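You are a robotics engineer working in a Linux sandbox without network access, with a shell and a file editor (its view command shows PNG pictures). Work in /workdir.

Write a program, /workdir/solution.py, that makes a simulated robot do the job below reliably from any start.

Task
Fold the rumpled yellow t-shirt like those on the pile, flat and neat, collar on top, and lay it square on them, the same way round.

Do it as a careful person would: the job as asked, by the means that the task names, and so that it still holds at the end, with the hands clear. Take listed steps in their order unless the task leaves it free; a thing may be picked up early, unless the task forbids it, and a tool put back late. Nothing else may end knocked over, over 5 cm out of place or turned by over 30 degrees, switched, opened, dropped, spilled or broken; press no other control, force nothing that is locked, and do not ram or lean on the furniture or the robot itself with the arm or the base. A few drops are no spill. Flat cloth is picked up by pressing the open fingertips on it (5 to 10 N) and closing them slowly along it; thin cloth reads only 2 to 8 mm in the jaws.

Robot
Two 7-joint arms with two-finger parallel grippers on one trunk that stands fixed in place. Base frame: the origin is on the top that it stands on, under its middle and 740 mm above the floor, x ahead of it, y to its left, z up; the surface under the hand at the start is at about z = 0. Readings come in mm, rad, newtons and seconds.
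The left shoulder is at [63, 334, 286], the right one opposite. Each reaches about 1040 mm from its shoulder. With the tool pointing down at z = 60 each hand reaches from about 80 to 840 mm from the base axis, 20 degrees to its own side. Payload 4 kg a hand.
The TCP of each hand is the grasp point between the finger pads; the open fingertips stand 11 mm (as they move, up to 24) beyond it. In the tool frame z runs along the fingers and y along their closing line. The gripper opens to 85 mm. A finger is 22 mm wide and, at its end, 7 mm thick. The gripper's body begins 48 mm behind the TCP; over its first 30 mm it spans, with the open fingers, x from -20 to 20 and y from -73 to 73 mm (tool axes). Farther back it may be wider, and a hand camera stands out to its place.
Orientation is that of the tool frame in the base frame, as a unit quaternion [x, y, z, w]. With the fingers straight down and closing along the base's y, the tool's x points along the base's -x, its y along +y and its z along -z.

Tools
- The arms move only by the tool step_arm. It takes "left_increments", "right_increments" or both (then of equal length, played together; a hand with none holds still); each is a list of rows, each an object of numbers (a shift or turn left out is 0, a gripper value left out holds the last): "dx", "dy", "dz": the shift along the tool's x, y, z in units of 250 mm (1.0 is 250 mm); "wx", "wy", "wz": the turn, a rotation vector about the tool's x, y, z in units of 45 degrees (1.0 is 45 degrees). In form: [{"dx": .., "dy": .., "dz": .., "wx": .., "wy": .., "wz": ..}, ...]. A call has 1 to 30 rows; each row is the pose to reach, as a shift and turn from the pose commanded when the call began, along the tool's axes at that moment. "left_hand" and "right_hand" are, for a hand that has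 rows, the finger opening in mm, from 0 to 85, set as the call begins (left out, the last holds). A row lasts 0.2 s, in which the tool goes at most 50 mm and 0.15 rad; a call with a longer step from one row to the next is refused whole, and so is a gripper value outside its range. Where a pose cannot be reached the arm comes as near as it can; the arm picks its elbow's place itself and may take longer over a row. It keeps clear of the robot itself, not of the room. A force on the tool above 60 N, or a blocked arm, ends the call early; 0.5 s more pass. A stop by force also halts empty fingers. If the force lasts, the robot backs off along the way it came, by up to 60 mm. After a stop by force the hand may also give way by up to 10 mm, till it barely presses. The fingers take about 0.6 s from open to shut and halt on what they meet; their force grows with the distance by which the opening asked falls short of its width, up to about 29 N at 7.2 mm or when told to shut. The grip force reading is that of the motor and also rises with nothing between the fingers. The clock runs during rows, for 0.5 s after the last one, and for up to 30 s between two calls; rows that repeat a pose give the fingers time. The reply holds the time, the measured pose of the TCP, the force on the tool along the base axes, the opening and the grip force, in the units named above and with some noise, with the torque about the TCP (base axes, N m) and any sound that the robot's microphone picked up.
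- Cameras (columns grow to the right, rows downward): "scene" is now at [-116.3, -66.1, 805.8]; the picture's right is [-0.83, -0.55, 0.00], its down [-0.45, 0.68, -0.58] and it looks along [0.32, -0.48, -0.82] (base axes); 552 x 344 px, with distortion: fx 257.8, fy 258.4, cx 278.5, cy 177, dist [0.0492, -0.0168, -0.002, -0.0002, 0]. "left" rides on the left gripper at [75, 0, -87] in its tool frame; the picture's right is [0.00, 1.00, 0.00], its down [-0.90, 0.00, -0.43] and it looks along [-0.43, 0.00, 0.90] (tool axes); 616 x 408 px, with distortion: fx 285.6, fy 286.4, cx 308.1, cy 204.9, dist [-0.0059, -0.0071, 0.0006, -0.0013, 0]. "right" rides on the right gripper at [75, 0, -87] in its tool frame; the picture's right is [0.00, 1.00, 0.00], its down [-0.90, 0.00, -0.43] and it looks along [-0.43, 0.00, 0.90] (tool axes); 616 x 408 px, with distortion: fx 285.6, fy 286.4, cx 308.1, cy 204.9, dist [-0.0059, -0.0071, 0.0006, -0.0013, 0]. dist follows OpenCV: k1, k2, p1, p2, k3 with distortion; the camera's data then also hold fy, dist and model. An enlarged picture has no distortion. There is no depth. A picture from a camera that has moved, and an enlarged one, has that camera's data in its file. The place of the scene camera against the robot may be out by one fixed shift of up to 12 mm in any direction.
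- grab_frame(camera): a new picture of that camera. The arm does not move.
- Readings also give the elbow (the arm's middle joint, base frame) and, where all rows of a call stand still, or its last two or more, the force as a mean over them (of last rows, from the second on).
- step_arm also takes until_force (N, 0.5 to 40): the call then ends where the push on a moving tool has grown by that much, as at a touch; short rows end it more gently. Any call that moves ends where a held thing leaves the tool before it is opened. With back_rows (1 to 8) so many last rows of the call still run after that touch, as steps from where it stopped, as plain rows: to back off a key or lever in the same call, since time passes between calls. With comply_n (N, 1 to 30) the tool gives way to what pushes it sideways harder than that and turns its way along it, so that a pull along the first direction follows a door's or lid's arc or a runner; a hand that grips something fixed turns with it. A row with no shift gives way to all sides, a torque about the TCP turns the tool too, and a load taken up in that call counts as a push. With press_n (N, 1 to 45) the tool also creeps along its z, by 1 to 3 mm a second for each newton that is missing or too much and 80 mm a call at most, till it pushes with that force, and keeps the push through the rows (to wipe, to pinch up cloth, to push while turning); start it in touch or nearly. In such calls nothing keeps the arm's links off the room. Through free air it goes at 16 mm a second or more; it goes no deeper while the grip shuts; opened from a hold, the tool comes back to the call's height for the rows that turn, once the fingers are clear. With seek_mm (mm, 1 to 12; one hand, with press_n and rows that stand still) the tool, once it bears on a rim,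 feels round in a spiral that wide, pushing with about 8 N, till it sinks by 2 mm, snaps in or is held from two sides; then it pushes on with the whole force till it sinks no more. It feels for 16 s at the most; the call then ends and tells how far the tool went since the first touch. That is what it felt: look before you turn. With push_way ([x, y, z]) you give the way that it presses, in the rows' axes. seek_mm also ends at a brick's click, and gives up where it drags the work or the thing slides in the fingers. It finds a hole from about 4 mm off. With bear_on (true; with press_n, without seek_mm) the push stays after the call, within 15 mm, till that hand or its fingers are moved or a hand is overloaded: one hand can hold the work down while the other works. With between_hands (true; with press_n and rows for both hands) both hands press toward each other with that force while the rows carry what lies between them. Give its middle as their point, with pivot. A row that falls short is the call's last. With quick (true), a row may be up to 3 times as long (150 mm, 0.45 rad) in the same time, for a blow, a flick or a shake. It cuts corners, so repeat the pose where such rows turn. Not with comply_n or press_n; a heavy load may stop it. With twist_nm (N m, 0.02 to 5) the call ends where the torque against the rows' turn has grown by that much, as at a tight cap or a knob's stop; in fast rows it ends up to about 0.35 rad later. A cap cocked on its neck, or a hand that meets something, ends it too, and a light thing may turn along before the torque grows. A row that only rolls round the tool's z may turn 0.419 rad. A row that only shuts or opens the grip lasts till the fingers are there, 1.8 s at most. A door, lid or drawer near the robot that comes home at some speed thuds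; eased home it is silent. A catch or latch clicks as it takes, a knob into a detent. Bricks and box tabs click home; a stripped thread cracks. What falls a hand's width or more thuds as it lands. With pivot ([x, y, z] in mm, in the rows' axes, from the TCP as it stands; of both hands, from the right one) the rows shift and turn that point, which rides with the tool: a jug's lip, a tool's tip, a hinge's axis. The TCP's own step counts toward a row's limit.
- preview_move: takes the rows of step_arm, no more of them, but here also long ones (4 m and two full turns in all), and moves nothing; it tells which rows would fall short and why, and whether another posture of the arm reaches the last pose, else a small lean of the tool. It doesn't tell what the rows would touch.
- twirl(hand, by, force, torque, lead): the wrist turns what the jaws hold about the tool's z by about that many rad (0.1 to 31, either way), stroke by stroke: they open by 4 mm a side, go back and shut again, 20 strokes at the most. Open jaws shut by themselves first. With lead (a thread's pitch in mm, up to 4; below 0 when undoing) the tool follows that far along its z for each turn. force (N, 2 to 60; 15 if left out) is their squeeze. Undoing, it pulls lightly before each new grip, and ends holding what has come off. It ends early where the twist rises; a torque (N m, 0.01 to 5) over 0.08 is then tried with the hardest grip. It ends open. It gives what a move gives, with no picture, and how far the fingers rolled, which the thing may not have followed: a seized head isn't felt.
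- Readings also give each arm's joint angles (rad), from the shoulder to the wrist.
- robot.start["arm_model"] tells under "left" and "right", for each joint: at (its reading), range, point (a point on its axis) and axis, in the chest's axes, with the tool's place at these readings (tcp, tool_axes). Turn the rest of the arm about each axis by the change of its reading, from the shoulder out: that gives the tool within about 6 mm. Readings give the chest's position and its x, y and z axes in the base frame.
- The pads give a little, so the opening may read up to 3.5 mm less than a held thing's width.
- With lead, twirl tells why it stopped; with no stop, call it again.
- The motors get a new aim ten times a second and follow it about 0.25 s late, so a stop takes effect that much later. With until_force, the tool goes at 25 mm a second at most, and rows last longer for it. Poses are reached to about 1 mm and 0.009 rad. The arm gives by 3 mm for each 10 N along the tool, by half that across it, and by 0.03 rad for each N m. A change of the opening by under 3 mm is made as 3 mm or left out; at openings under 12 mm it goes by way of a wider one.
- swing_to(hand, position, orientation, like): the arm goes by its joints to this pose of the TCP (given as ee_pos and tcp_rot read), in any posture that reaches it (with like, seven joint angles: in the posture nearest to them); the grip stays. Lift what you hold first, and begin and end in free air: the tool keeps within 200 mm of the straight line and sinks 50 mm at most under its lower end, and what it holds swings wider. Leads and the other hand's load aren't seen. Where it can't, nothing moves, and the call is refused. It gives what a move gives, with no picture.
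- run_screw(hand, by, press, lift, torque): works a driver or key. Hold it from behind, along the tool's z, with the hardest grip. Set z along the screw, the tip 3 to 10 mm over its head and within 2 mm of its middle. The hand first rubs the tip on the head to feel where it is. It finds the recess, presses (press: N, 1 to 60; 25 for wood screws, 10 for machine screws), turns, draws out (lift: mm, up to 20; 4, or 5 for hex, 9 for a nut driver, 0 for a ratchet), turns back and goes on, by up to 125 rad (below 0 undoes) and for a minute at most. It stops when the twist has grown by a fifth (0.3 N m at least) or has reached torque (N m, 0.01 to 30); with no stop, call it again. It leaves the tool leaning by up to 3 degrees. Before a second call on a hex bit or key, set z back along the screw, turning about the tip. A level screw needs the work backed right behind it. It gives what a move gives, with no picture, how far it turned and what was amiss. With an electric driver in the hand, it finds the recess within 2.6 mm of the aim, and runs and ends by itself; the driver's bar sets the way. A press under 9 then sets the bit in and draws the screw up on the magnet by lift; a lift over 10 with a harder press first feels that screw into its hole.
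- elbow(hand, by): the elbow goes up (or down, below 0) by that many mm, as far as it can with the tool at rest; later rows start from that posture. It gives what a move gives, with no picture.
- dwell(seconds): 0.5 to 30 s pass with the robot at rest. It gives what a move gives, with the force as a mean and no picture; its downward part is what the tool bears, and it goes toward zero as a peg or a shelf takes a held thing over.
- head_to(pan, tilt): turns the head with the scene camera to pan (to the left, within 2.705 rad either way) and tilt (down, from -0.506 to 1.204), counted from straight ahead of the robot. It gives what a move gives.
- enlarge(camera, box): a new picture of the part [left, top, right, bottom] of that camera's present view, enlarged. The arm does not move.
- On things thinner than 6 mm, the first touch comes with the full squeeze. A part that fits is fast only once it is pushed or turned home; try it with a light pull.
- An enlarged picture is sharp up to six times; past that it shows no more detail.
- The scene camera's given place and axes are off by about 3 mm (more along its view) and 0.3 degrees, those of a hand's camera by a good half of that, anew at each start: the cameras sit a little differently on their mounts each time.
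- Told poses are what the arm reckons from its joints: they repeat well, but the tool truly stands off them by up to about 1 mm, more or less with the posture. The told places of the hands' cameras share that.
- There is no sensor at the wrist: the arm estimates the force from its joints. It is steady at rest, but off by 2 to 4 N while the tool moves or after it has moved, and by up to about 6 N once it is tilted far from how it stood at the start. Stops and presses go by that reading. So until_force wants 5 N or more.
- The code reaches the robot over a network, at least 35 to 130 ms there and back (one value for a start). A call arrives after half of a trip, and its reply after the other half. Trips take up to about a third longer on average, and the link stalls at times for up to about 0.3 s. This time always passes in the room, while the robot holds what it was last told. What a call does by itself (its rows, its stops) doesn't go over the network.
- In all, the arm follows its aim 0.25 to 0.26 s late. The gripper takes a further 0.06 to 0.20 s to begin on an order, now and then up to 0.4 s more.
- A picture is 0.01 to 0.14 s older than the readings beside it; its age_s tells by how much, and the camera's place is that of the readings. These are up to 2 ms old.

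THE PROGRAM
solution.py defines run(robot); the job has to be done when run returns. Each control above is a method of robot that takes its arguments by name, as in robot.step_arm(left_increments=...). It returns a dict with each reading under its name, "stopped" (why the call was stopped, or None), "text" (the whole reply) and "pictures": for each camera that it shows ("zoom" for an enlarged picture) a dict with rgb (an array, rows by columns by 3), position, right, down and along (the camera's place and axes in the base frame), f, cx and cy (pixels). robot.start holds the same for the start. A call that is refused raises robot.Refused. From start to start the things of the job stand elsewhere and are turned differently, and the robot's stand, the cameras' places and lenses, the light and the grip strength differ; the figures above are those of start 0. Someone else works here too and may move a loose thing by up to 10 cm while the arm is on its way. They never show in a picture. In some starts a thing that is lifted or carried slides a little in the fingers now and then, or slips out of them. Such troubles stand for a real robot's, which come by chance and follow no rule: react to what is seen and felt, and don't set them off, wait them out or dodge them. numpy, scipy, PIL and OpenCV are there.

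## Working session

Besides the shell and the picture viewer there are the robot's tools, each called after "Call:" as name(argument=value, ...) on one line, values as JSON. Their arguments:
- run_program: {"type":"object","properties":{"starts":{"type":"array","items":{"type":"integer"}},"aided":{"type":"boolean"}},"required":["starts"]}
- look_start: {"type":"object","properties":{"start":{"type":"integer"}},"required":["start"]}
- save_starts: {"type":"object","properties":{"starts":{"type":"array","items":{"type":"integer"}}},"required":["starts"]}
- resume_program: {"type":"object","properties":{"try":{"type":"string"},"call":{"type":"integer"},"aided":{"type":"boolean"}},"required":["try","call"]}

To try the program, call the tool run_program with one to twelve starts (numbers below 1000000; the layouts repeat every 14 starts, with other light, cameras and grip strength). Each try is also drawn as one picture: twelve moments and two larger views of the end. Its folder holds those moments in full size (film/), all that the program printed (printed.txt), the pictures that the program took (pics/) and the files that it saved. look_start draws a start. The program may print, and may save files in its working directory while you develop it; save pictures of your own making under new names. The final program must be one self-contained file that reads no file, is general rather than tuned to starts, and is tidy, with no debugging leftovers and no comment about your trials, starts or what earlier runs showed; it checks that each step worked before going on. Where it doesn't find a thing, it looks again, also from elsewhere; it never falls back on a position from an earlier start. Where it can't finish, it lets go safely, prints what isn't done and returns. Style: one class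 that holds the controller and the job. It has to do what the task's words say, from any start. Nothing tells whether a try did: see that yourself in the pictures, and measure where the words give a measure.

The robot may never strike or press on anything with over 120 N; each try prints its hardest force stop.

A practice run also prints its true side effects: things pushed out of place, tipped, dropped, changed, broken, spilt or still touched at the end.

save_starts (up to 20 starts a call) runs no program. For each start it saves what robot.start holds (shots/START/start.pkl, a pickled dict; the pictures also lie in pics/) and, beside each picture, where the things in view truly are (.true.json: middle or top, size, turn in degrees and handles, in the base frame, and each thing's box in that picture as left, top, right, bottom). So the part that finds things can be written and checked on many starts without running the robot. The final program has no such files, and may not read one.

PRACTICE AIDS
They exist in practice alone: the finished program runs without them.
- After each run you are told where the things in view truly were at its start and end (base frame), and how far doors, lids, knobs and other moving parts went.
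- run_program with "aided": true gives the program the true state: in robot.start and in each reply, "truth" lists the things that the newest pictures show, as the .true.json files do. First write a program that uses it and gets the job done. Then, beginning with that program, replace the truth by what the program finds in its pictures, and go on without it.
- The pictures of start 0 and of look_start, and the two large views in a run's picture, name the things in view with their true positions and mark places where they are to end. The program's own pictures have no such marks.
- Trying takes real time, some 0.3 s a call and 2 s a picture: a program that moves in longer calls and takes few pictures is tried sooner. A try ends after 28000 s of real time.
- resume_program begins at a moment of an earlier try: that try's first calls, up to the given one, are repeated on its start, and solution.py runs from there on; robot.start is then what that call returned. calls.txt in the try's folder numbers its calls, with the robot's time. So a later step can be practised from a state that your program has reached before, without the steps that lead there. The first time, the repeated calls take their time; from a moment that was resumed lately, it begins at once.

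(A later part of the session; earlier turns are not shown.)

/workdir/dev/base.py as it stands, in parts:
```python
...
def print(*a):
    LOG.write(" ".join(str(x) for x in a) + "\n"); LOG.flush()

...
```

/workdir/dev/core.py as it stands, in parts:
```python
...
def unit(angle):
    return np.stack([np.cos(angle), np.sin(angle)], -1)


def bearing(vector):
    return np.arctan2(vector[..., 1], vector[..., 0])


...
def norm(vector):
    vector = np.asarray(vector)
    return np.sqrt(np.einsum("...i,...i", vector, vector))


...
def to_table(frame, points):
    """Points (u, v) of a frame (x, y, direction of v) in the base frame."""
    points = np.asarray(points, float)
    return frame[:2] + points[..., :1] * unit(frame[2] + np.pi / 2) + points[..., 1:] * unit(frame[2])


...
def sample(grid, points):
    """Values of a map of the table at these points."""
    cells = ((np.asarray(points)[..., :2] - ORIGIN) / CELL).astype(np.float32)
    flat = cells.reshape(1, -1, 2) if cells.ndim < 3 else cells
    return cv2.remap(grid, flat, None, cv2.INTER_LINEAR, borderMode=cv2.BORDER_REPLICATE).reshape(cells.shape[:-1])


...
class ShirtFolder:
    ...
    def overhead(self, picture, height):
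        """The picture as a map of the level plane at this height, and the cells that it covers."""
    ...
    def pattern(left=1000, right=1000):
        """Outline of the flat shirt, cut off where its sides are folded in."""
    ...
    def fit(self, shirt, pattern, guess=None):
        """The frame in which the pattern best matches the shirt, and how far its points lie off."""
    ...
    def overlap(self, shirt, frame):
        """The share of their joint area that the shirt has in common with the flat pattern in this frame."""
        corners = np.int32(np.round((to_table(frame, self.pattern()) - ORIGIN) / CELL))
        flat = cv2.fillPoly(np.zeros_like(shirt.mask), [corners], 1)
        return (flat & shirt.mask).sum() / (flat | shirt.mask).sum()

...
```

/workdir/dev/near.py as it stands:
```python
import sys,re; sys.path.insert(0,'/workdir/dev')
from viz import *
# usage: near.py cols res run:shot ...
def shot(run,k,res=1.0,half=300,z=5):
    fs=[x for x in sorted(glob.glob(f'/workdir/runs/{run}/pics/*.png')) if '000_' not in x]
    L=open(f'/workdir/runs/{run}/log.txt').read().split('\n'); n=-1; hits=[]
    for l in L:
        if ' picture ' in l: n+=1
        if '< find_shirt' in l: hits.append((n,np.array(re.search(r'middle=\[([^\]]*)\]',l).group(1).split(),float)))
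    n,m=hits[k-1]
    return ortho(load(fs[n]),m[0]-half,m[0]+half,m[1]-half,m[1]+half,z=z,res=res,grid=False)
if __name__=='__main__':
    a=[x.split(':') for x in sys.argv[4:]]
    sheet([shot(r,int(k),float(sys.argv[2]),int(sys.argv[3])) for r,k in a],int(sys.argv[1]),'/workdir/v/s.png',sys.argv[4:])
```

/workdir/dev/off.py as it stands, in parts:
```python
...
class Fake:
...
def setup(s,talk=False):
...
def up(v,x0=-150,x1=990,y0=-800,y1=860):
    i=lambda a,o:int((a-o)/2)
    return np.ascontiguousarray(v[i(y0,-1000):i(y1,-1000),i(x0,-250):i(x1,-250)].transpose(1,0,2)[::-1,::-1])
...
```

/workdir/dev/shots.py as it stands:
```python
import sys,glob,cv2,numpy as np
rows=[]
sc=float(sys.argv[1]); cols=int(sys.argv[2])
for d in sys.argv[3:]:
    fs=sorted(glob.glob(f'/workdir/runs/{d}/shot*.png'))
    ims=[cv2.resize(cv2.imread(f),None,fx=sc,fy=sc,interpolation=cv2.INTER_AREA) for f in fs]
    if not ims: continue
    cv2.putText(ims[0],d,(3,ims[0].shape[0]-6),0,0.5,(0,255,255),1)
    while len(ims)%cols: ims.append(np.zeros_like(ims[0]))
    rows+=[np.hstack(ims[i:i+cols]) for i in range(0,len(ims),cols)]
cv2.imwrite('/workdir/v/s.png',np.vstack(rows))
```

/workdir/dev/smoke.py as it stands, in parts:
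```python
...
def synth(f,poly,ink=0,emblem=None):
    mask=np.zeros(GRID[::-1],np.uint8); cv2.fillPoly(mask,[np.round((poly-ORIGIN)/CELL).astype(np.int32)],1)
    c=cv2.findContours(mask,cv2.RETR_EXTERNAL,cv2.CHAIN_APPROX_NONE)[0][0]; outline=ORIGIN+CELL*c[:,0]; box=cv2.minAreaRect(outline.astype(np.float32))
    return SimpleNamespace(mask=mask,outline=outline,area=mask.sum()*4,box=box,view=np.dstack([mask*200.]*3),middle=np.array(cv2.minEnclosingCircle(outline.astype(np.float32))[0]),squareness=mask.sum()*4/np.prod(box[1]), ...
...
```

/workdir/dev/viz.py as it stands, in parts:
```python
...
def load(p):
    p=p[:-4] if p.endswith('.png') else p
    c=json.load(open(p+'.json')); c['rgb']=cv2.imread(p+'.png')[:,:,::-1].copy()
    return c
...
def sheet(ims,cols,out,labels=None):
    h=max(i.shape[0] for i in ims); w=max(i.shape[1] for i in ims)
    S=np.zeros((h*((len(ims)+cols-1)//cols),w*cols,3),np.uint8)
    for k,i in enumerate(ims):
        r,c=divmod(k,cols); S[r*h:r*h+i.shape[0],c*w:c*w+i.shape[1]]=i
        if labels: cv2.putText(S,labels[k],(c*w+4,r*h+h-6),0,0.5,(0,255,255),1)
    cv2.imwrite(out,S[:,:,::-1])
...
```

```bash
cd /workdir; export OMP_NUM_THREADS=1; rm -f v/s.png; python3 dev/shots.py 0.45 12 033_start14 033_start18 033_start22 033_start27 033_start21 033_start17 033_start23 033_start25; for s in 14 15 16 17 18 19 20 21 22 23 25 27; do echo $s $(grep -A1 '> choose_work_place' runs/033_start$s/log.txt | tail -1 | sed 's/.*)) //'); done
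```

```text
14 [230. 208. -1.25] [300. 8.]
15 [244. 168. -1.31] [306. 2.]
16 [186. 24. 0.56] [398. 128.]
17 [182. -8. 0.69] [396. 132.]
18 [ 38. -32. -0.5] [250. 0.]
19 [198. 24. 0.5] [396. 132.]
20 [214. 216. -1.25] [306. -2.]
21 [182. -8. 0.69] [394. 140.]
22 [202. 216. -1.19] [314. 0.]
23 [202. 216. -1.19] [308. -2.]
25 [278. 216. -1.31] [352. 2.]
27 [184. 8. 0.56] [396. 128.]
```

View /workdir/v/s.png

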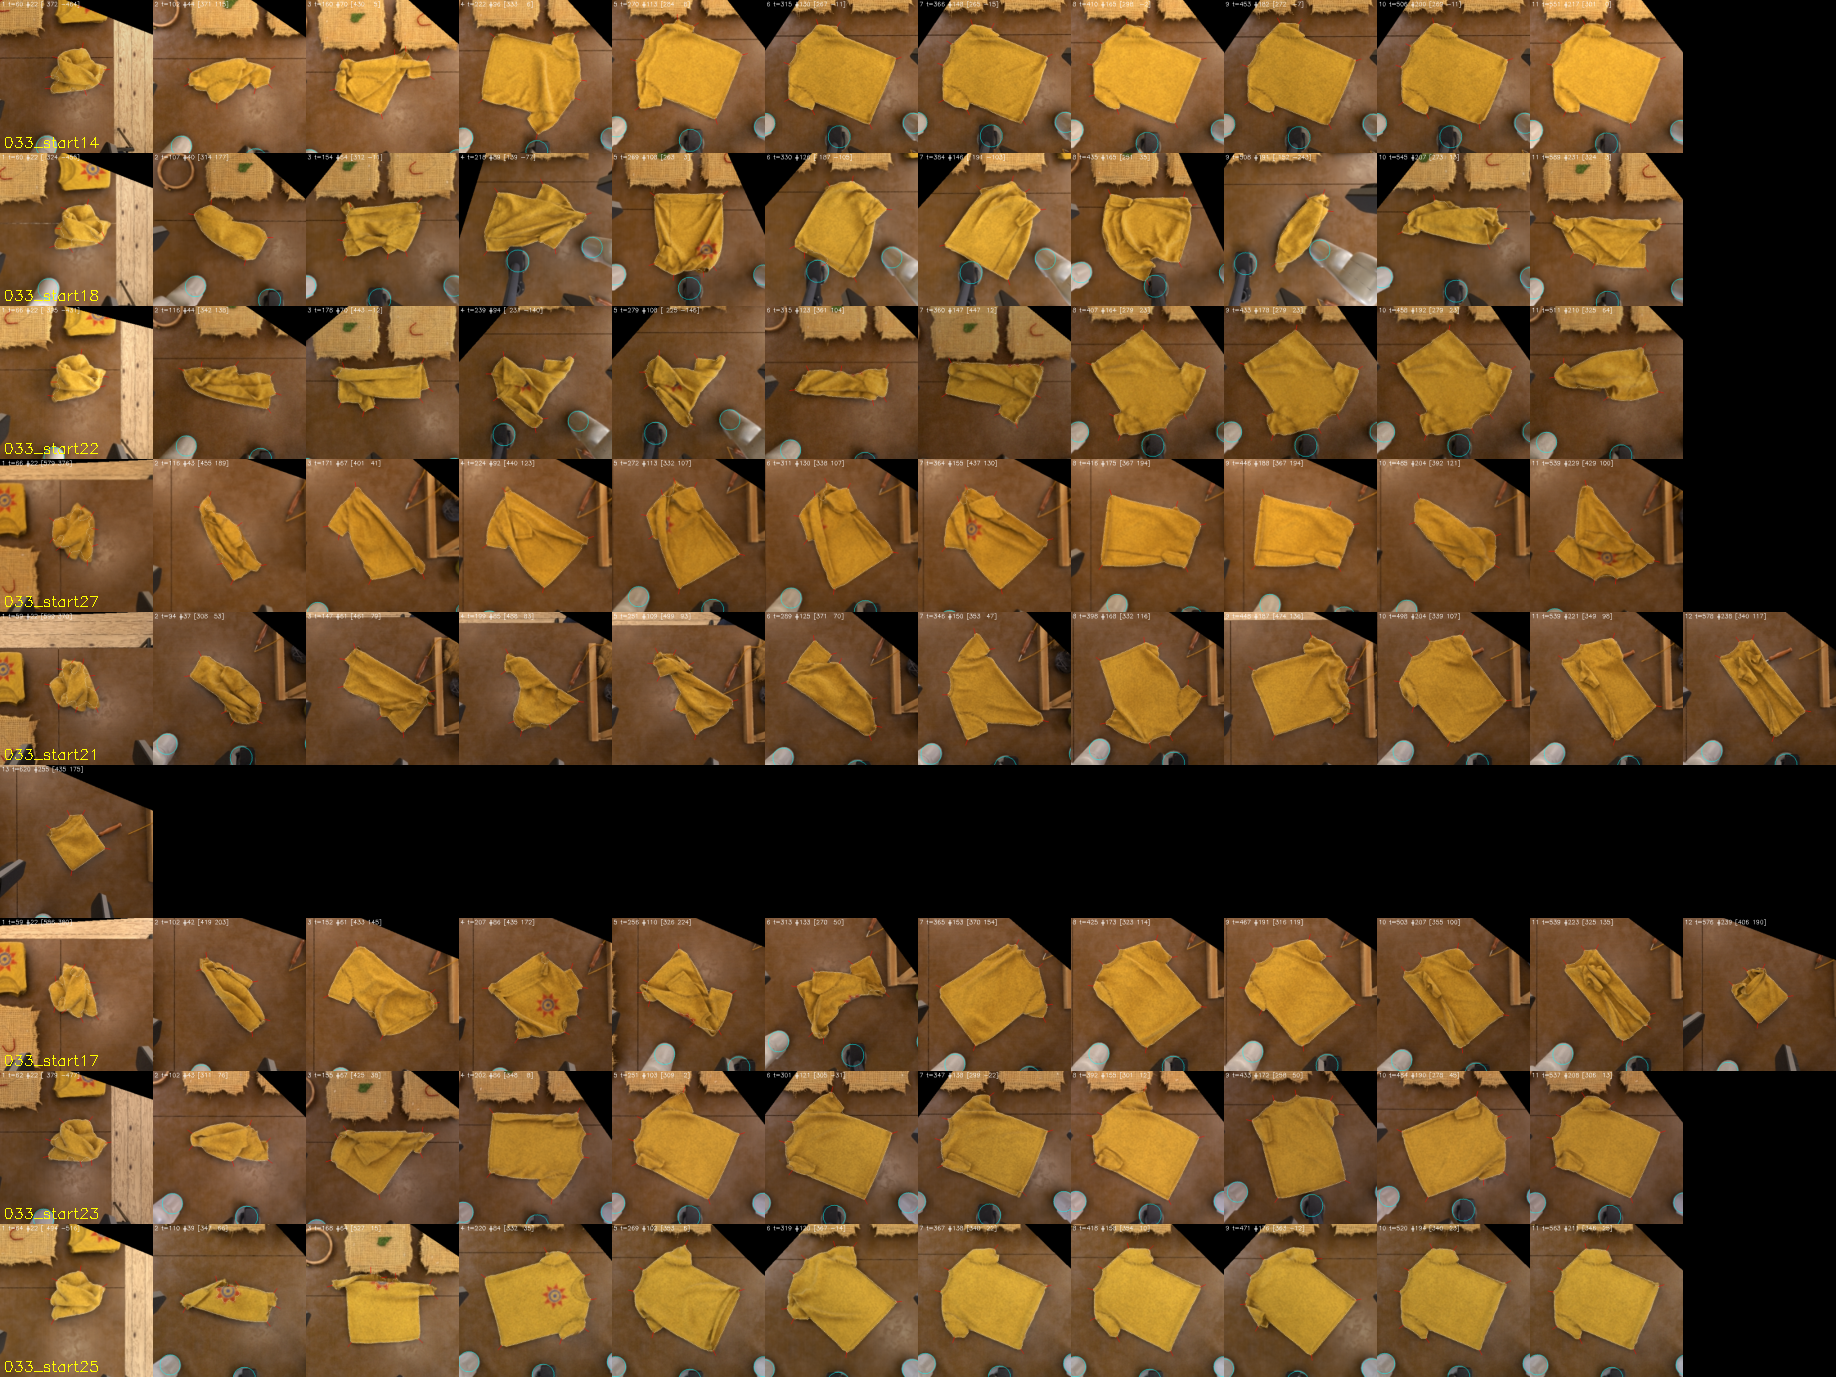

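```bash
cd /workdir; grep -h -B1 -A1 -E "REFUSED|meet the robot|itself" runs/033_start{18,22,27}/log.txt | cut -c1-520 | head -50; grep -l "robot's body" runs/*/log.txt | head -40
```

```text
  #174 [471.6] step 30 {} |l [16, -157, 447] F=[0.8, 1.4, 1.6] w=3.9 g=3.6 j=[1.6, 0.1, -0.4, 1.4, 0.6, 1.3, -1.9] |r [242, -305, 447] F=[1.3, -2.4, -0.7] w=2.3 g=32.9 j=[1.1, -0.4, 0.5, 1.7, 0.2, 1.8, 1.6] 
    NOTE ["left hand out of reach, approached as far as the arm can: row 13 (row 13: the arm would meet the robot's body; short by 17.0 mm and 0.087 rad)"]
  #175 [473.2] step 18 {} |l [16, -157, 447] F=[0.9, 1.3, 1.6] w=3.9 g=3.6 j=[1.6, 0.1, -0.4, 1.4, 0.6, 1.3, -1.9] |r [239, -309, 447] F=[0.8, -1.9, 1.4] w=2.3 g=33.1 j=[1.1, -0.4, 0.5, 1.7, 0.2, 1.8, 1.6] 
    NOTE ["left hand out of reach, approached as far as the arm can: row 1 (row 1: the arm would meet the robot's body; short by 18.0 mm and 0.105 rad)"]
  #176 [474.0] step 18 {} |l [16, -157, 447] F=[1.0, 1.3, 1.6] w=3.9 g=4.0 j=[1.6, 0.1, -0.4, 1.4, 0.6, 1.3, -1.9] |r [238, -313, 447] F=[0.2, -1.1, -0.8] w=2.3 g=32.7 j=[1.1, -0.4, 0.5, 1.7, 0.2, 1.8, 1.6] 
    NOTE ["left hand out of reach, approached as far as the arm can: row 1 (row 1: the arm would meet the robot's body; short by 18.0 mm and 0.105 rad)"]
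  TROUBLE in finish_lay an arm was held up
--
  #168 [417.4] step 3 {} |l [77, 29, 70] F=[-0.1, 1.9, -1.2] w=32.0 g=0.1 j=[1.5, 0.8, 0.1, 1.7, -0.1, 1.2, 0.0] |r [234, -180, 54] F=[-0.7, 1.2, 2.2] w=32.0 g=0.0 j=[0.3, 0.5, -0.3, 2.4, -0.1, 0.3, -0.9] 
    NOTE ["left hand out of reach, approached as far as the arm can: row 2 (row 2: the arm would meet the robot's body; short by 13.0 mm and 0.0 rad)"]
  #169 [418.2] step 2 {} |l [77, 29, 70] F=[-0.1, 2.0, -1.2] w=32.0 g=0.1 j=[1.5, 0.8, 0.1, 1.7, -0.1, 1.2, 0.0] |r [234, -181, 41] F=[-0.4, 0.5, 2.2] w=32.0 g=0.1 j=[0.3, 0.5, -0.3, 2.5, -0.1, 0.3, -0.9] 
    NOTE ["left hand out of reach, approached as far as the arm can: row 1 (row 1: the arm would meet the robot's body; short by 21.0 mm and 0.0 rad)"]
  #170 [419.1] step 2 {} |l [77, 29, 70] F=[0.0, 2.0, -1.2] w=32.0 g=0.0 j=[1.5, 0.8, 0.1, 1.7, -0.1, 1.2, 0.0] |r [234, -180, 35] F=[1.0, 2.6, 3.1] w=32.0 g=0.0 j=[0.3, 0.6, -0.3, 2.4, -0.1, 0.3, -0.9] 
    NOTE ["left hand out of reach, approached as far as the arm can: row 1 (row 1: the arm would meet the robot's body; short by 21.0 mm and 0.0 rad)"]
  TROUBLE in pinch an arm was held up
--
  #181 [441.6] step 5 {'quick': True, 'left_hand': 32.0, 'right_hand': 32.0} |l [75, 32, 115] F=[0.1, 1.1, 0.3] w=31.7 g=0.1 j=[1.6, 0.7, 0.2, 1.7, -0.2, 1.4, 0.1] |r [230, -179, 108] F=[-0.4, 2.3, 0.1] w=32.0 g=0.0 j=[0.3, 0.3, -0.2, 2.4, -0.2, 0.6, -0.8] 
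    NOTE ["left hand out of reach, approached as far as the arm can: row 5 (row 5: the arm would meet the robot's body; short by 7.0 mm and 0.035 rad)"]
  #182 [442.7] step 3 {} |l [75, 31, 78] F=[-0.3, 1.9, -2.1] w=31.7 g=0.0 j=[1.6, 0.8, 0.2, 1.7, -0.2, 1.3, 0.1] |r [230, -179, 55] F=[-0.1, 1.9, 1.9] w=32.0 g=0.1 j=[0.3, 0.5, -0.2, 2.4, -0.2, 0.4, -0.8] 
    NOTE ["left hand out of reach, approached as far as the arm can: row 2 (row 2: the arm would meet the robot's body; short by 16.0 mm and 0.0 rad)"]
  #183 [443.5] step 2 {} |l [75, 31, 78] F=[-0.4, 1.8, -2.0] w=31.7 g=0.1 j=[1.6, 0.8, 0.2, 1.7, -0.2, 1.3, 0.1] |r [231, -178, 41] F=[0.5, 0.8, 2.3] w=32.0 g=0.1 j=[0.3, 0.5, -0.2, 2.4, -0.2, 0.3, -0.8] 
    NOTE ["left hand out of reach, approached as far as the arm can: row 1 (row 1: the arm would meet the robot's body; short by 25.0 mm and 0.017 rad)"]
  #184 [444.3] step 2 {} |l [75, 31, 78] F=[-0.3, 1.8, -1.9] w=31.7 g=0.0 j=[1.6, 0.8, 0.2, 1.7, -0.2, 1.3, 0.1] |r [230, -179, 35] F=[0.0, 1.3, 2.6] w=32.0 g=0.1 j=[0.3, 0.5, -0.2, 2.5, -0.2, 0.3, -0.8] 
    NOTE ["left hand out of reach, approached as far as the arm can: row 1 (row 1: the arm would meet the robot's body; short by 25.0 mm and 0.017 rad)"]
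  TROUBLE in pinch an arm was held up
runs/011_start8/log.txt
runs/033_start18/log.txt
runs/033_start22/log.txt
```

```bash
cd /workdir; ls runs/033_start18/film | head; python3 - <<'E'
import cv2,glob,numpy as np
fs=sorted(glob.glob('runs/033_start18/film/*.png'))
ims=[cv2.imread(f) for f in fs]
print([i.shape for i in ims][:3])
im=ims[5]
cv2.imwrite('v/s.png',im)
E
```

```text
00_0s.png
01_29s.png
02_71s.png
03_98s.png
04_125s.png
05_168s.png
06_203s.png
07_253s.png
08_327s.png
09_416s.png
[(400, 640, 3), (400, 640, 3), (400, 640, 3)]
```

View /workdir/v/s.png

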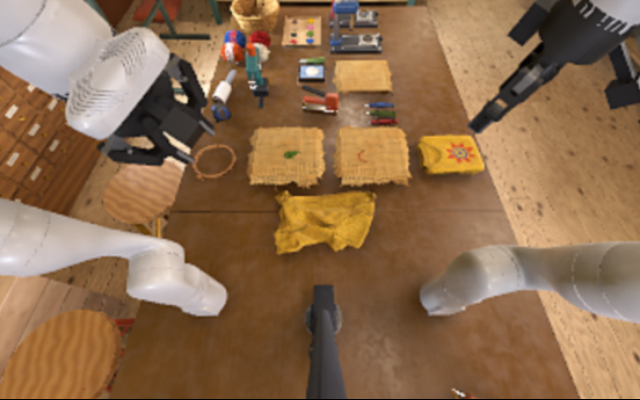

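```bash
cd /workdir; export OMP_NUM_THREADS=1; rm -f v/s.png; python3 dev/near.py 5 1.6 300 033_start27:4 033_start27:5 033_start27:6 033_start27:7 033_start27:8 033_start18:5 033_start18:6 033_start18:7 033_start18:8 033_start17:5 033_start17:6 033_start17:7 033_start20:3 033_start20:4 033_start20:5 033_start21:7 033_start21:8 033_start21:9 033_start21:10 033_start27:11; for s in 27 18 17 20; do echo == $s; grep -E '< (find_hem|overlap|lift|open_up|smooth|flaws)' runs/033_start$s/log.txt | cut -c1-150 | tr -s ' ' | tr '\n' ' ' | sed 's/< overlap/\n overlap/g'; echo; done
```

```text
== 27
 
 overlap 0.16  < find_hem (0, None)  < open_up tip  
 overlap 0.27  < find_hem (0.12, ([582. 320.], [332. 220.]))  < lift 451.50  < open_up pair  
 overlap 0.56  < find_hem (0.56, ([444. 282.], [206. 92.]))  < lift 420.60  < open_up pair  
 overlap 0.69  < find_hem (0.88, ([210. 88.], [ 428. -110.]))  < lift 311.85  < open_up hem, onto the working place  
 overlap 0.72  < find_hem (0.95, ([ 96. 148.], [ 250. -118.]))  < lift 285.36  < open_up hem, onto the working place  
 overlap 0.71  < find_hem (0.95, ([100. 138.], [ 264. -122.]))  < lift 411.84  < open_up pair  
 overlap 0.75  < find_hem (0.92, ([202. 100.], [ 418. -106.]))  < lift 305.61  < open_up hem  
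 overlap 0.74  < find_hem (0.93, ([546. 354.], [234. 394.]))  
 overlap 0.74  < find_hem (0.93, ([546. 354.], [234. 394.]))  < open_up tip  
 overlap 0.46  < find_hem (0, None)  < lift 481.72  < open_up pair  
 overlap 0.63  < find_hem (0.79, ([652. 190.], [360. 330.]))  < lift 298.84  < open_up hem, onto the working place 
== 18
 
 overlap 0.17  < find_hem (0, None)  < open_up tip  
 overlap 0.29  < find_hem (0.42, ([278. 10.], [422. 260.]))  < lift 323.90  < open_up pair  
 overlap 0.42  < find_hem (0.76, ([ 432. -168.], [412. 126.]))  < lift 465.56  < open_up pair  
 overlap 0.60  < find_hem (0.76, ([304. 90.], [ 44. 136.]))  < lift 260.94  < open_up pair  
 overlap 0.68  < find_hem (0.99, ([ 418. -150.], [412. 154.]))  < lift 279.06  < open_up hem, onto the working place  
 overlap 0.71  < find_hem (0.95, ([112. 102.], [ -26. -162.]))  < lift 298.70  < open_up hem, onto the working place  
 overlap 0.73  < find_hem (0.98, ([124. 116.], [ -30. -164.]))  < lift 354.30  < open_up pair  
 overlap 0.77  < flaws ([ 312.3 -189.99 1.91], {sides=53.02 top=10.89 hem=101.80 sleeves=45.72})  < lift 262.49  
 overlap 0.23  < find_hem (0.21, ([ 290. -280.], [ 2. -136.]))  < open_up tip  
 overlap 0.39  < find_hem (0.35, ([ 368. -180.], [404. 96.]))  < lift 449.40  < open_up pair  
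 overlap 0.47  < find_hem (0.67, ([218. 150.], [ 156. -166.]))  < lift 459.01  < open_up pair 
== 17
 
 overlap 0.19  < find_hem (0, None)  < open_up tip  
 overlap 0.27  < find_hem (0.19, ([308. 48.], [526. 190.]))  < lift 434.20  < open_up pair  
 overlap 0.67  < find_hem (0.78, ([646. 254.], [430. 384.]))  < lift 264.94  < open_up pair  
 overlap 0.66  < find_hem (0.71, ([608. 134.], [462. 382.]))  < lift 359.80  < open_up pair  
 overlap 0.46  < find_hem (0.77, ([296. 396.], [168. 90.]))  < lift 309.69  < open_up hem, onto the working place  
 overlap 0.43  < find_hem (0.61, ([ 76. 130.], [ 278. -144.]))  < lift 381.24  < open_up pair  
 overlap 0.87  < flaws ([244.97 321.02 -0.86], {sides=17.32 top=8.98 hem=19.44 sleeves=101.96})  < lift 292.21  < smooth hem, onto the working place  
 overlap 0.89  < flaws ([166.25 -14.69 0.72], {sides=5.85 top=6.42 hem=19.81 sleeves=73.72})  < lift 279.06  < smooth hem, onto the working place  
 overlap 0.91  < flaws ([166.98 -16.86 0.73], {sides=4.87 top=8.71 hem=16.91 sleeves=53.40}) 
== 20
 
 overlap 0.23  < find_hem (0.03, ([ 250. -432.], [ 464. -586.]))  < open_up tip  
 overlap 0.43  < find_hem (0.14, ([204. 74.], [ 346. -172.]))  < lift 433.50  < open_up pair  
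 overlap 0.57  < find_hem (0.77, ([190. 212.], [ 220. -106.]))  < lift 294.41  < open_up hem  
 overlap 0.94  < flaws ([ 461.97 -158.36 2.47], {sides=4.98 top=5.69 hem=17.60 sleeves=14.52})  < lift 308.60  < smooth hem  
 overlap 0.93  < flaws ([245.29 166.65 -1.28], {sides=3.24 top=6.60 hem=9.04 sleeves=40.03})  < lift 262.49  < smooth shoulders  
 overlap 0.95  < flaws ([109.99 -2.74 0.31], {sides=4.75 top=7.24 hem=5.74 sleeves=25.94})  < lift 291.71  < smooth hem, onto the working place  
 overlap 0.95  < flaws ([212.69 215.17 -1.22], {sides=4.07 top=6.11 hem=0.15 sleeves=38.01}) 
```

View /workdir/v/s.png

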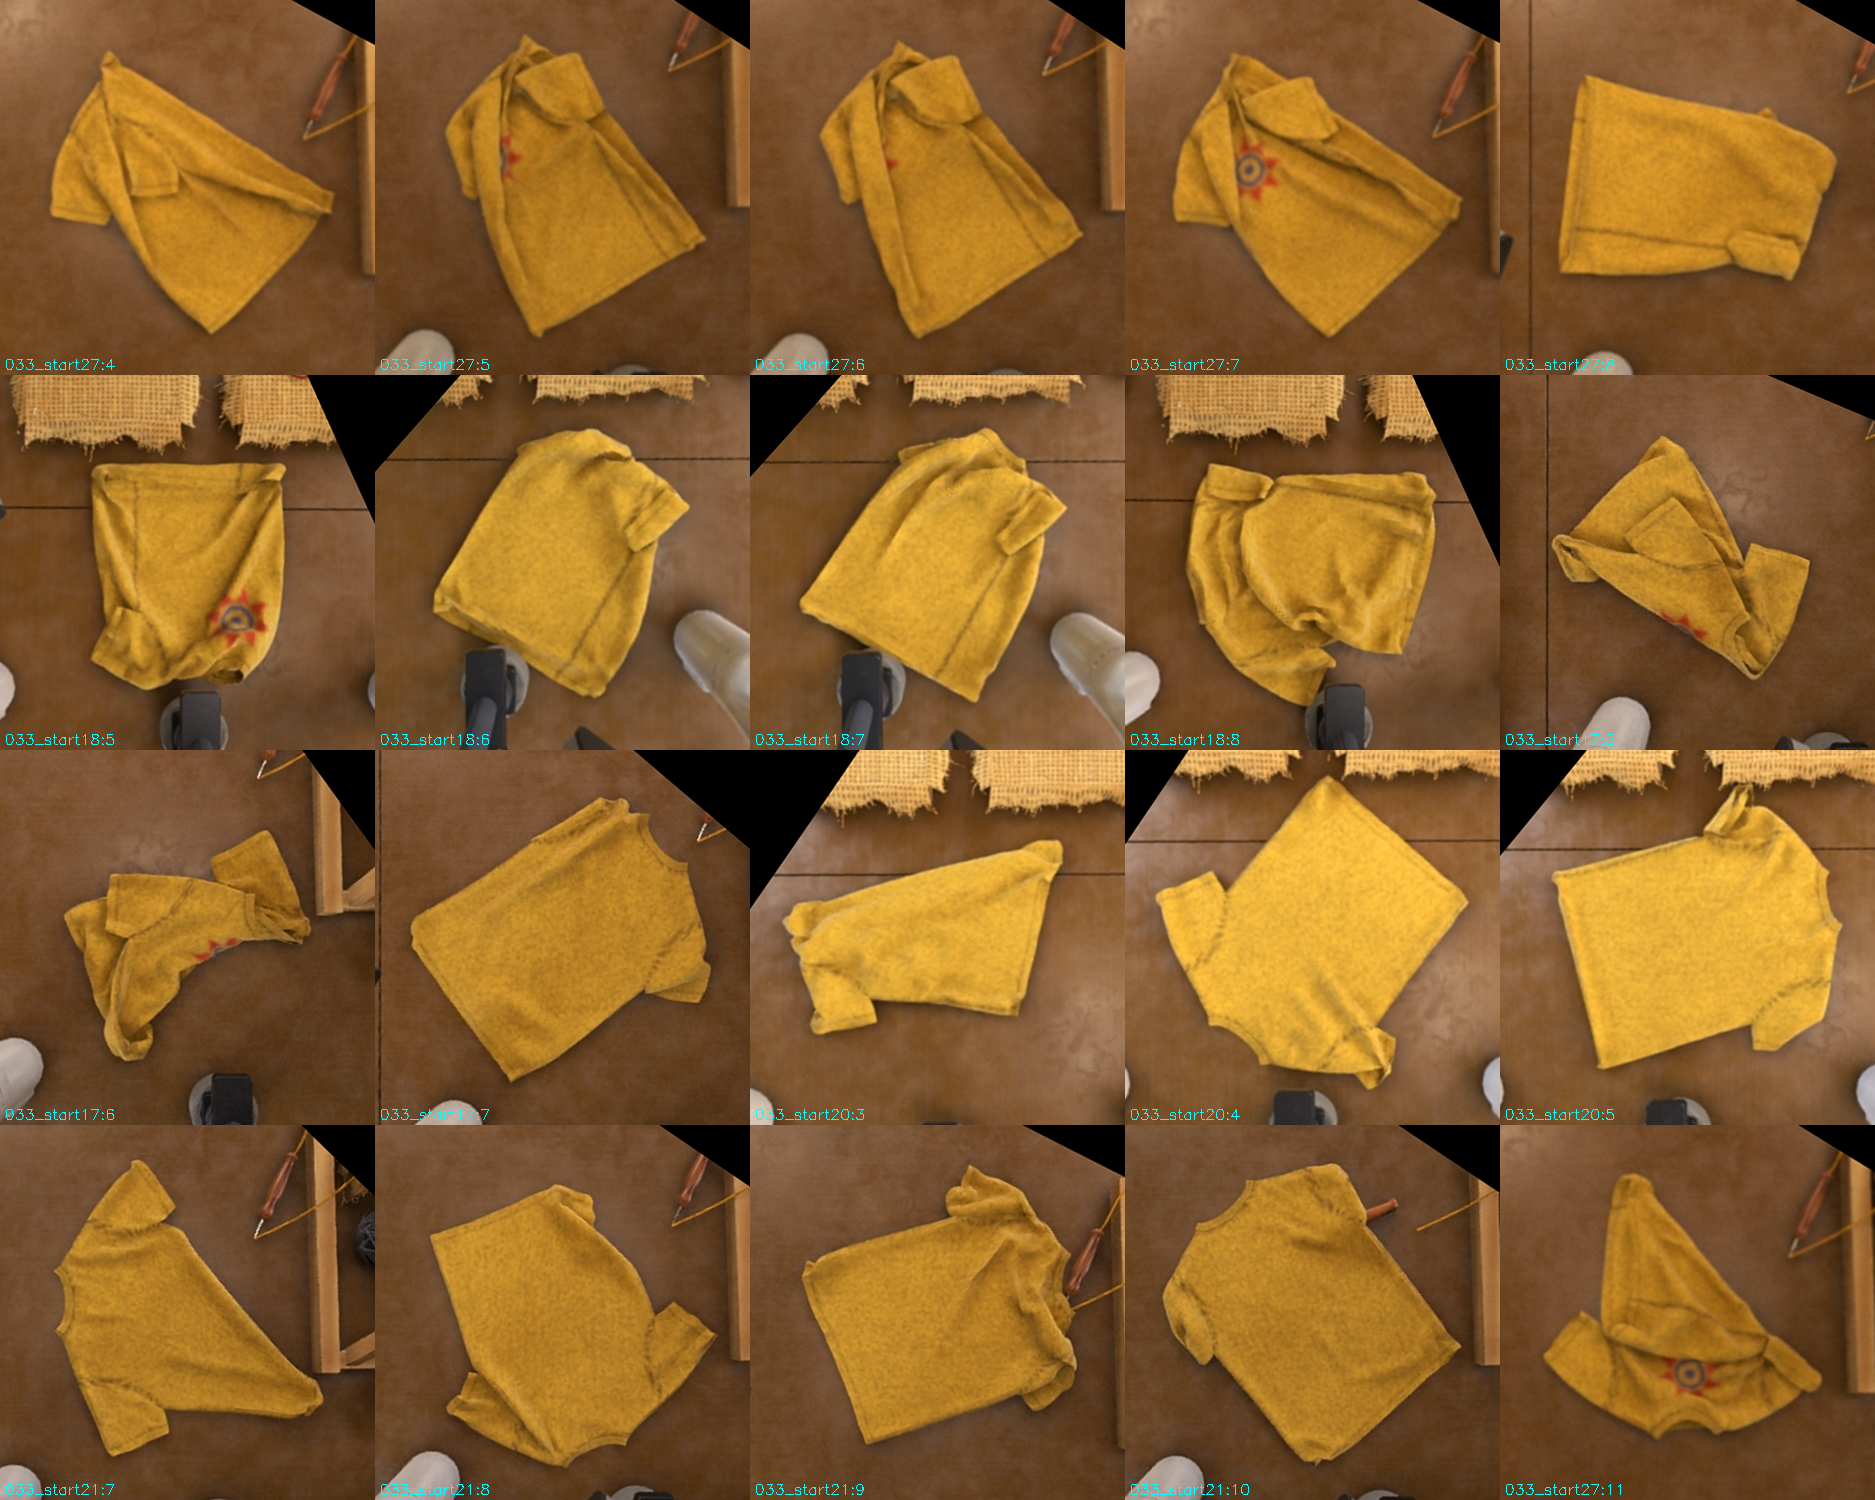

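```bash
cd /workdir; export OMP_NUM_THREADS=1; ls -la /tmp/samples.pkl; cat dev/t12.py; grep -A3 -E '> (lay_down)' runs/033_start21/log.txt | cut -c1-200 | tail -8; grep -E 'poses' runs/033_start21/log.txt | sed -n '15,18p'; python3 - <<'E'
import sys; sys.path.insert(0,'dev')
from off import *
ims=[]
for s in (21,17,18,14):
    r=cv2.imread(f'runs/033_start{s}/room.png',0).astype(np.float32)-128
    pic=load(sorted(x for x in glob.glob(f'runs/033_start{s}/pics/*_scene.png') if '000_' not in x)[0])
    f=ShirtFolder(Fake(s)); v=f.overhead(pic,0)[0].astype(np.uint8)
    for c in cv2.findContours((r>0).astype(np.uint8),cv2.RETR_LIST,cv2.CHAIN_APPROX_NONE)[0]: cv2.drawContours(v,[c],0,(0,255,0),1)
    ims.append(up(v))
sheet(ims,2,'v/s.png')
E
```

```text
-rw-r--r-- 1 agent agent 29300761 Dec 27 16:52 /tmp/samples.pkl
import sys,re; sys.path.insert(0,'dev')
from off import *
f,heap,pic=setup(0)
S=[]
for run in sorted(glob.glob('runs/02[1-5]_*'))+sorted(glob.glob('runs/03[3-9]_*')):
    if not os.path.exists(run+'/log.txt'): continue
    fs=[x for x in sorted(glob.glob(f'{run}/pics/*.png')) if '/000_' not in x]
    n=-1; truth=None; k=0; folding=False
    for l in open(run+'/log.txt'):
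        if ' picture ' in l: n+=1; truth=None
        if 'TRUTH [[' in l: truth=eval(re.search(r'\[\[.*\]\]',l).group(0)), eval(re.search(r'\]\] (\[.*\])',l).group(1)), l.split()[-2]
        if '> fold_sides' in l: folding=True
        if '< find_shirt' in l:
            k+=1
            if folding or truth is None or n>=len(fs): continue
            m=np.array(re.search(r'middle=\[([^\]]*)\]',l).group(1).split(),float)
            th=[t for t in f.yellow_things(load(fs[n]),5) if norm(t.middle-m)<60]
            if th and th[0].area>70000:
                t=th[0]; S.append((run[5:],k,t.outline,t.ink,t.emblem,truth,cv2.getRectSubPix(t.view.astype(np.uint8),(340,340),px(t.middle)),t.middle))
pickle.dump(S,open('/tmp/samples.pkl','wb')); print(len(S))
[317s 1348r] > finish_lay ({cost=10.80}, [305.69 148.32])
  #136 [323.4] step 24 {} |l [598, 193, 31] F=[-2.6, 1.0, 1.0] w=3.1 g=21.8 j=[0.3, 0.9, 0.1, 1.4, -0.1, 0.8, 1.2] |r [194, -125, 33] F=[1.3, 3.8, 0.7] w=4.0 g=6.0 j=[1.3, 0.5, 0.2, 2.4, 0.4, 0.3, 0.5
  #137 [324.8] step 2 {'left_hand': 40.0, 'right_hand': 40.0} |l [599, 193, 32] F=[-0.2, 1.1, 0.2] w=40.3 g=0.1 j=[0.3, 0.9, 0.1, 1.4, -0.1, 0.8, 1.2] |r [195, -125, 34] F=[-0.4, 1.9, -0.2] w=40.0 g=0
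--
[422s 1877r] > lay_down (264.67, 390, ((-0.25, 1.32), (0.00, 1.57), (0.15, 1.72), (2.99, 4.56), (3.14, 4.71), (3.39, 4.96)), 1)
[422s 1878r] > finish_lay ({cost=50.11}, [450.58 130.04])
  #177 [430.2] step 30 {} |l [331, 40, 137] F=[-1.5, 1.2, 0.0] w=2.5 g=22.0 j=[0.9, 0.4, -0.1, 2.1, 0.5, 0.6, -1.2] |r [585, 102, 132] F=[-0.8, 1.7, -0.7] w=2.8 g=22.0 j=[0.6, 0.8, -0.2, 1.4, 0.6, 0.6
  #178 [431.7] step 4 {} |l [360, -70, 30] F=[-1.9, 1.8, 1.9] w=2.5 g=22.1 j=[1.1, 0.7, 0.1, 2.0, 0.7, 0.2, -1.6] |r [613, -3, 29] F=[-2.3, 2.2, 7.8] w=2.8 g=22.0 j=[0.7, 0.9, -0.0, 1.4, 0.7, 0.6, -0.
   poses {'left': array([543.54, 334.94,  28.  ,   3.47,   0.07,   0.02]), 'right': array([280.36, 245.16,  28.  ,   3.47,  -0.07,  -0.02])}
   poses {'left': array([110.04, 108.45,  32.  ,   5.4 ,  -0.3 ,   0.  ]), 'right': array([ 278.55, -103.63,   32.  ,    5.4 ,    0.15,   -0.15])}
   poses {'left': array([328.65, 319.4 ,  28.  ,   3.81,  -0.06,  -0.04]), 'right': array([123.97, 104.68,  28.  ,   3.81,   0.  ,  -0.  ])}
   poses {'left': array([532.15,  59.05,  28.  ,   3.75,   0.  ,   0.  ]), 'right': array([280.9 , -95.75,  28.  ,   3.75,  -0.23,  -0.16])}
```

View /workdir/v/s.png

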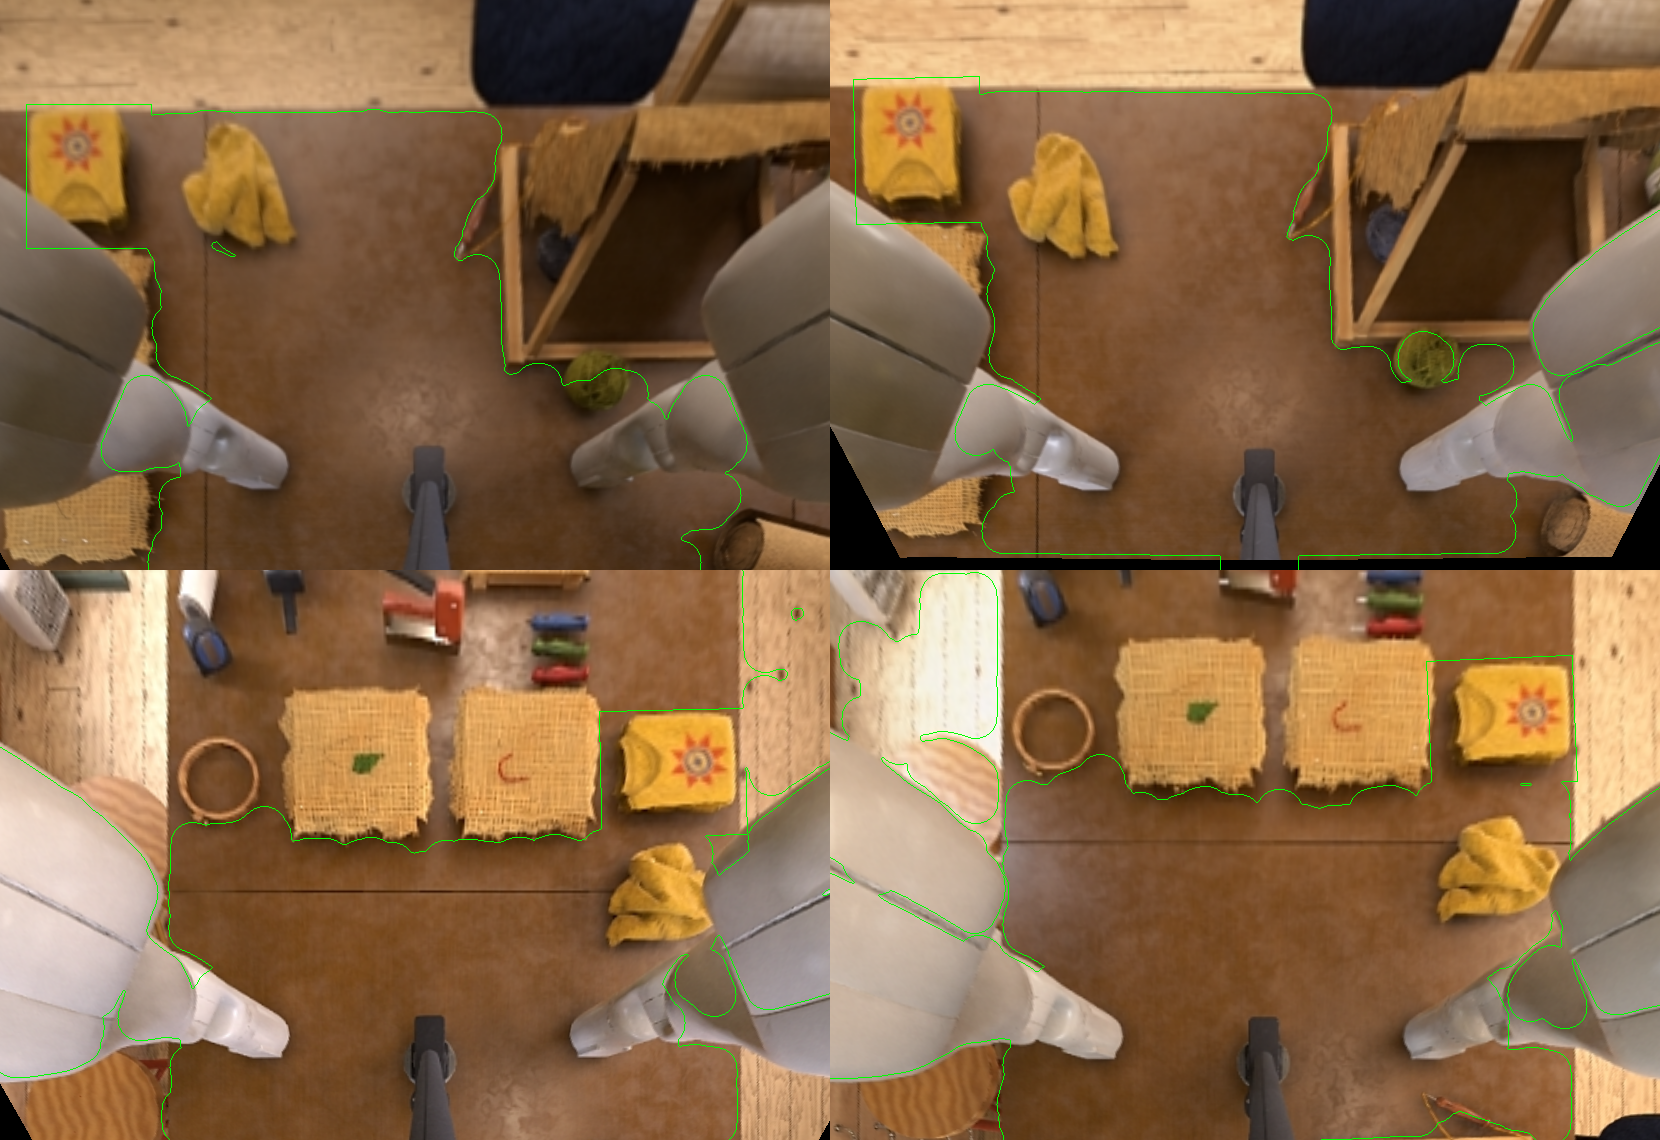

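```bash
cd /workdir; export OMP_NUM_THREADS=1; sed -i 's/th\[0\].area>70000/th[0].area>45000/; s/if folding or truth is None or n>=len(fs)/if folding or n>=len(fs)/' dev/t12.py; time python3 dev/t12.py; cat > dev/t16.py <<'E'
import sys,re; sys.path.insert(0,'dev')
from smoke import *
f,heap,pic=setup(0)
S=pickle.load(open('/tmp/samples.pkl','rb'))
P=f.pattern(); upper=P[(P[:,1]>300)]
out=[]
for q in S:
    sh=synth(f,q[2],q[3],q[4])
    fr=f.fit(sh,P)[0]; ov=f.overlap(sh,fr)
    if ov>0.76: continue
    best=None
    tips=f.tips(sh)
    # starts: pairs of tips as sleeves
    for a,b in itertools.permutations(tips,2):
        d=norm(a.point-b.point)
        if 380<d<530:
            ang=bearing(a.point-b.point)-np.pi/2
            g=np.array([*((a.point+b.point)/2-310*unit(ang)),ang])
            fr2,off=f.fit(sh,upper,g)
            inner=np.array(list(itertools.product(np.linspace(-130,130,7),np.linspace(270,370,4))))
            sc=np.percentile(abs(off),80)+100*(1-sample(sh.mask,to_table(fr2,inner)).mean())
            if best is None or sc<best[0]: best=sc,fr2
    if best: out.append((best[0],ov,q,best[1]))
out.sort(key=lambda o:o[0]); ims=[];nm=[]
for sc,ov,q,fr in out[:32]:
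    v=q[6].copy()
    for p in to_table(fr,upper): cv2.circle(v,tuple(int(a) for a in (p-q[7])/2+170),1,(255,255,255),-1)
    ims.append(cv2.resize(v,None,fx=.7,fy=.7,interpolation=cv2.INTER_AREA)); nm.append(f'{q[0][1:3]}.{q[0][9:]}:{q[1]} {sc:.0f} ov{ov:.2f}')
sheet(ims,8,'v/s.png',nm); print(len(out))
E
rm -f v/s.png; time python3 dev/t16.py
```

```text
205
89
real	0m57.255s
user	0m58.838s
sys	0m0.675s

real	0m19.195s
user	0m19.033s
sys	0m0.210s
```

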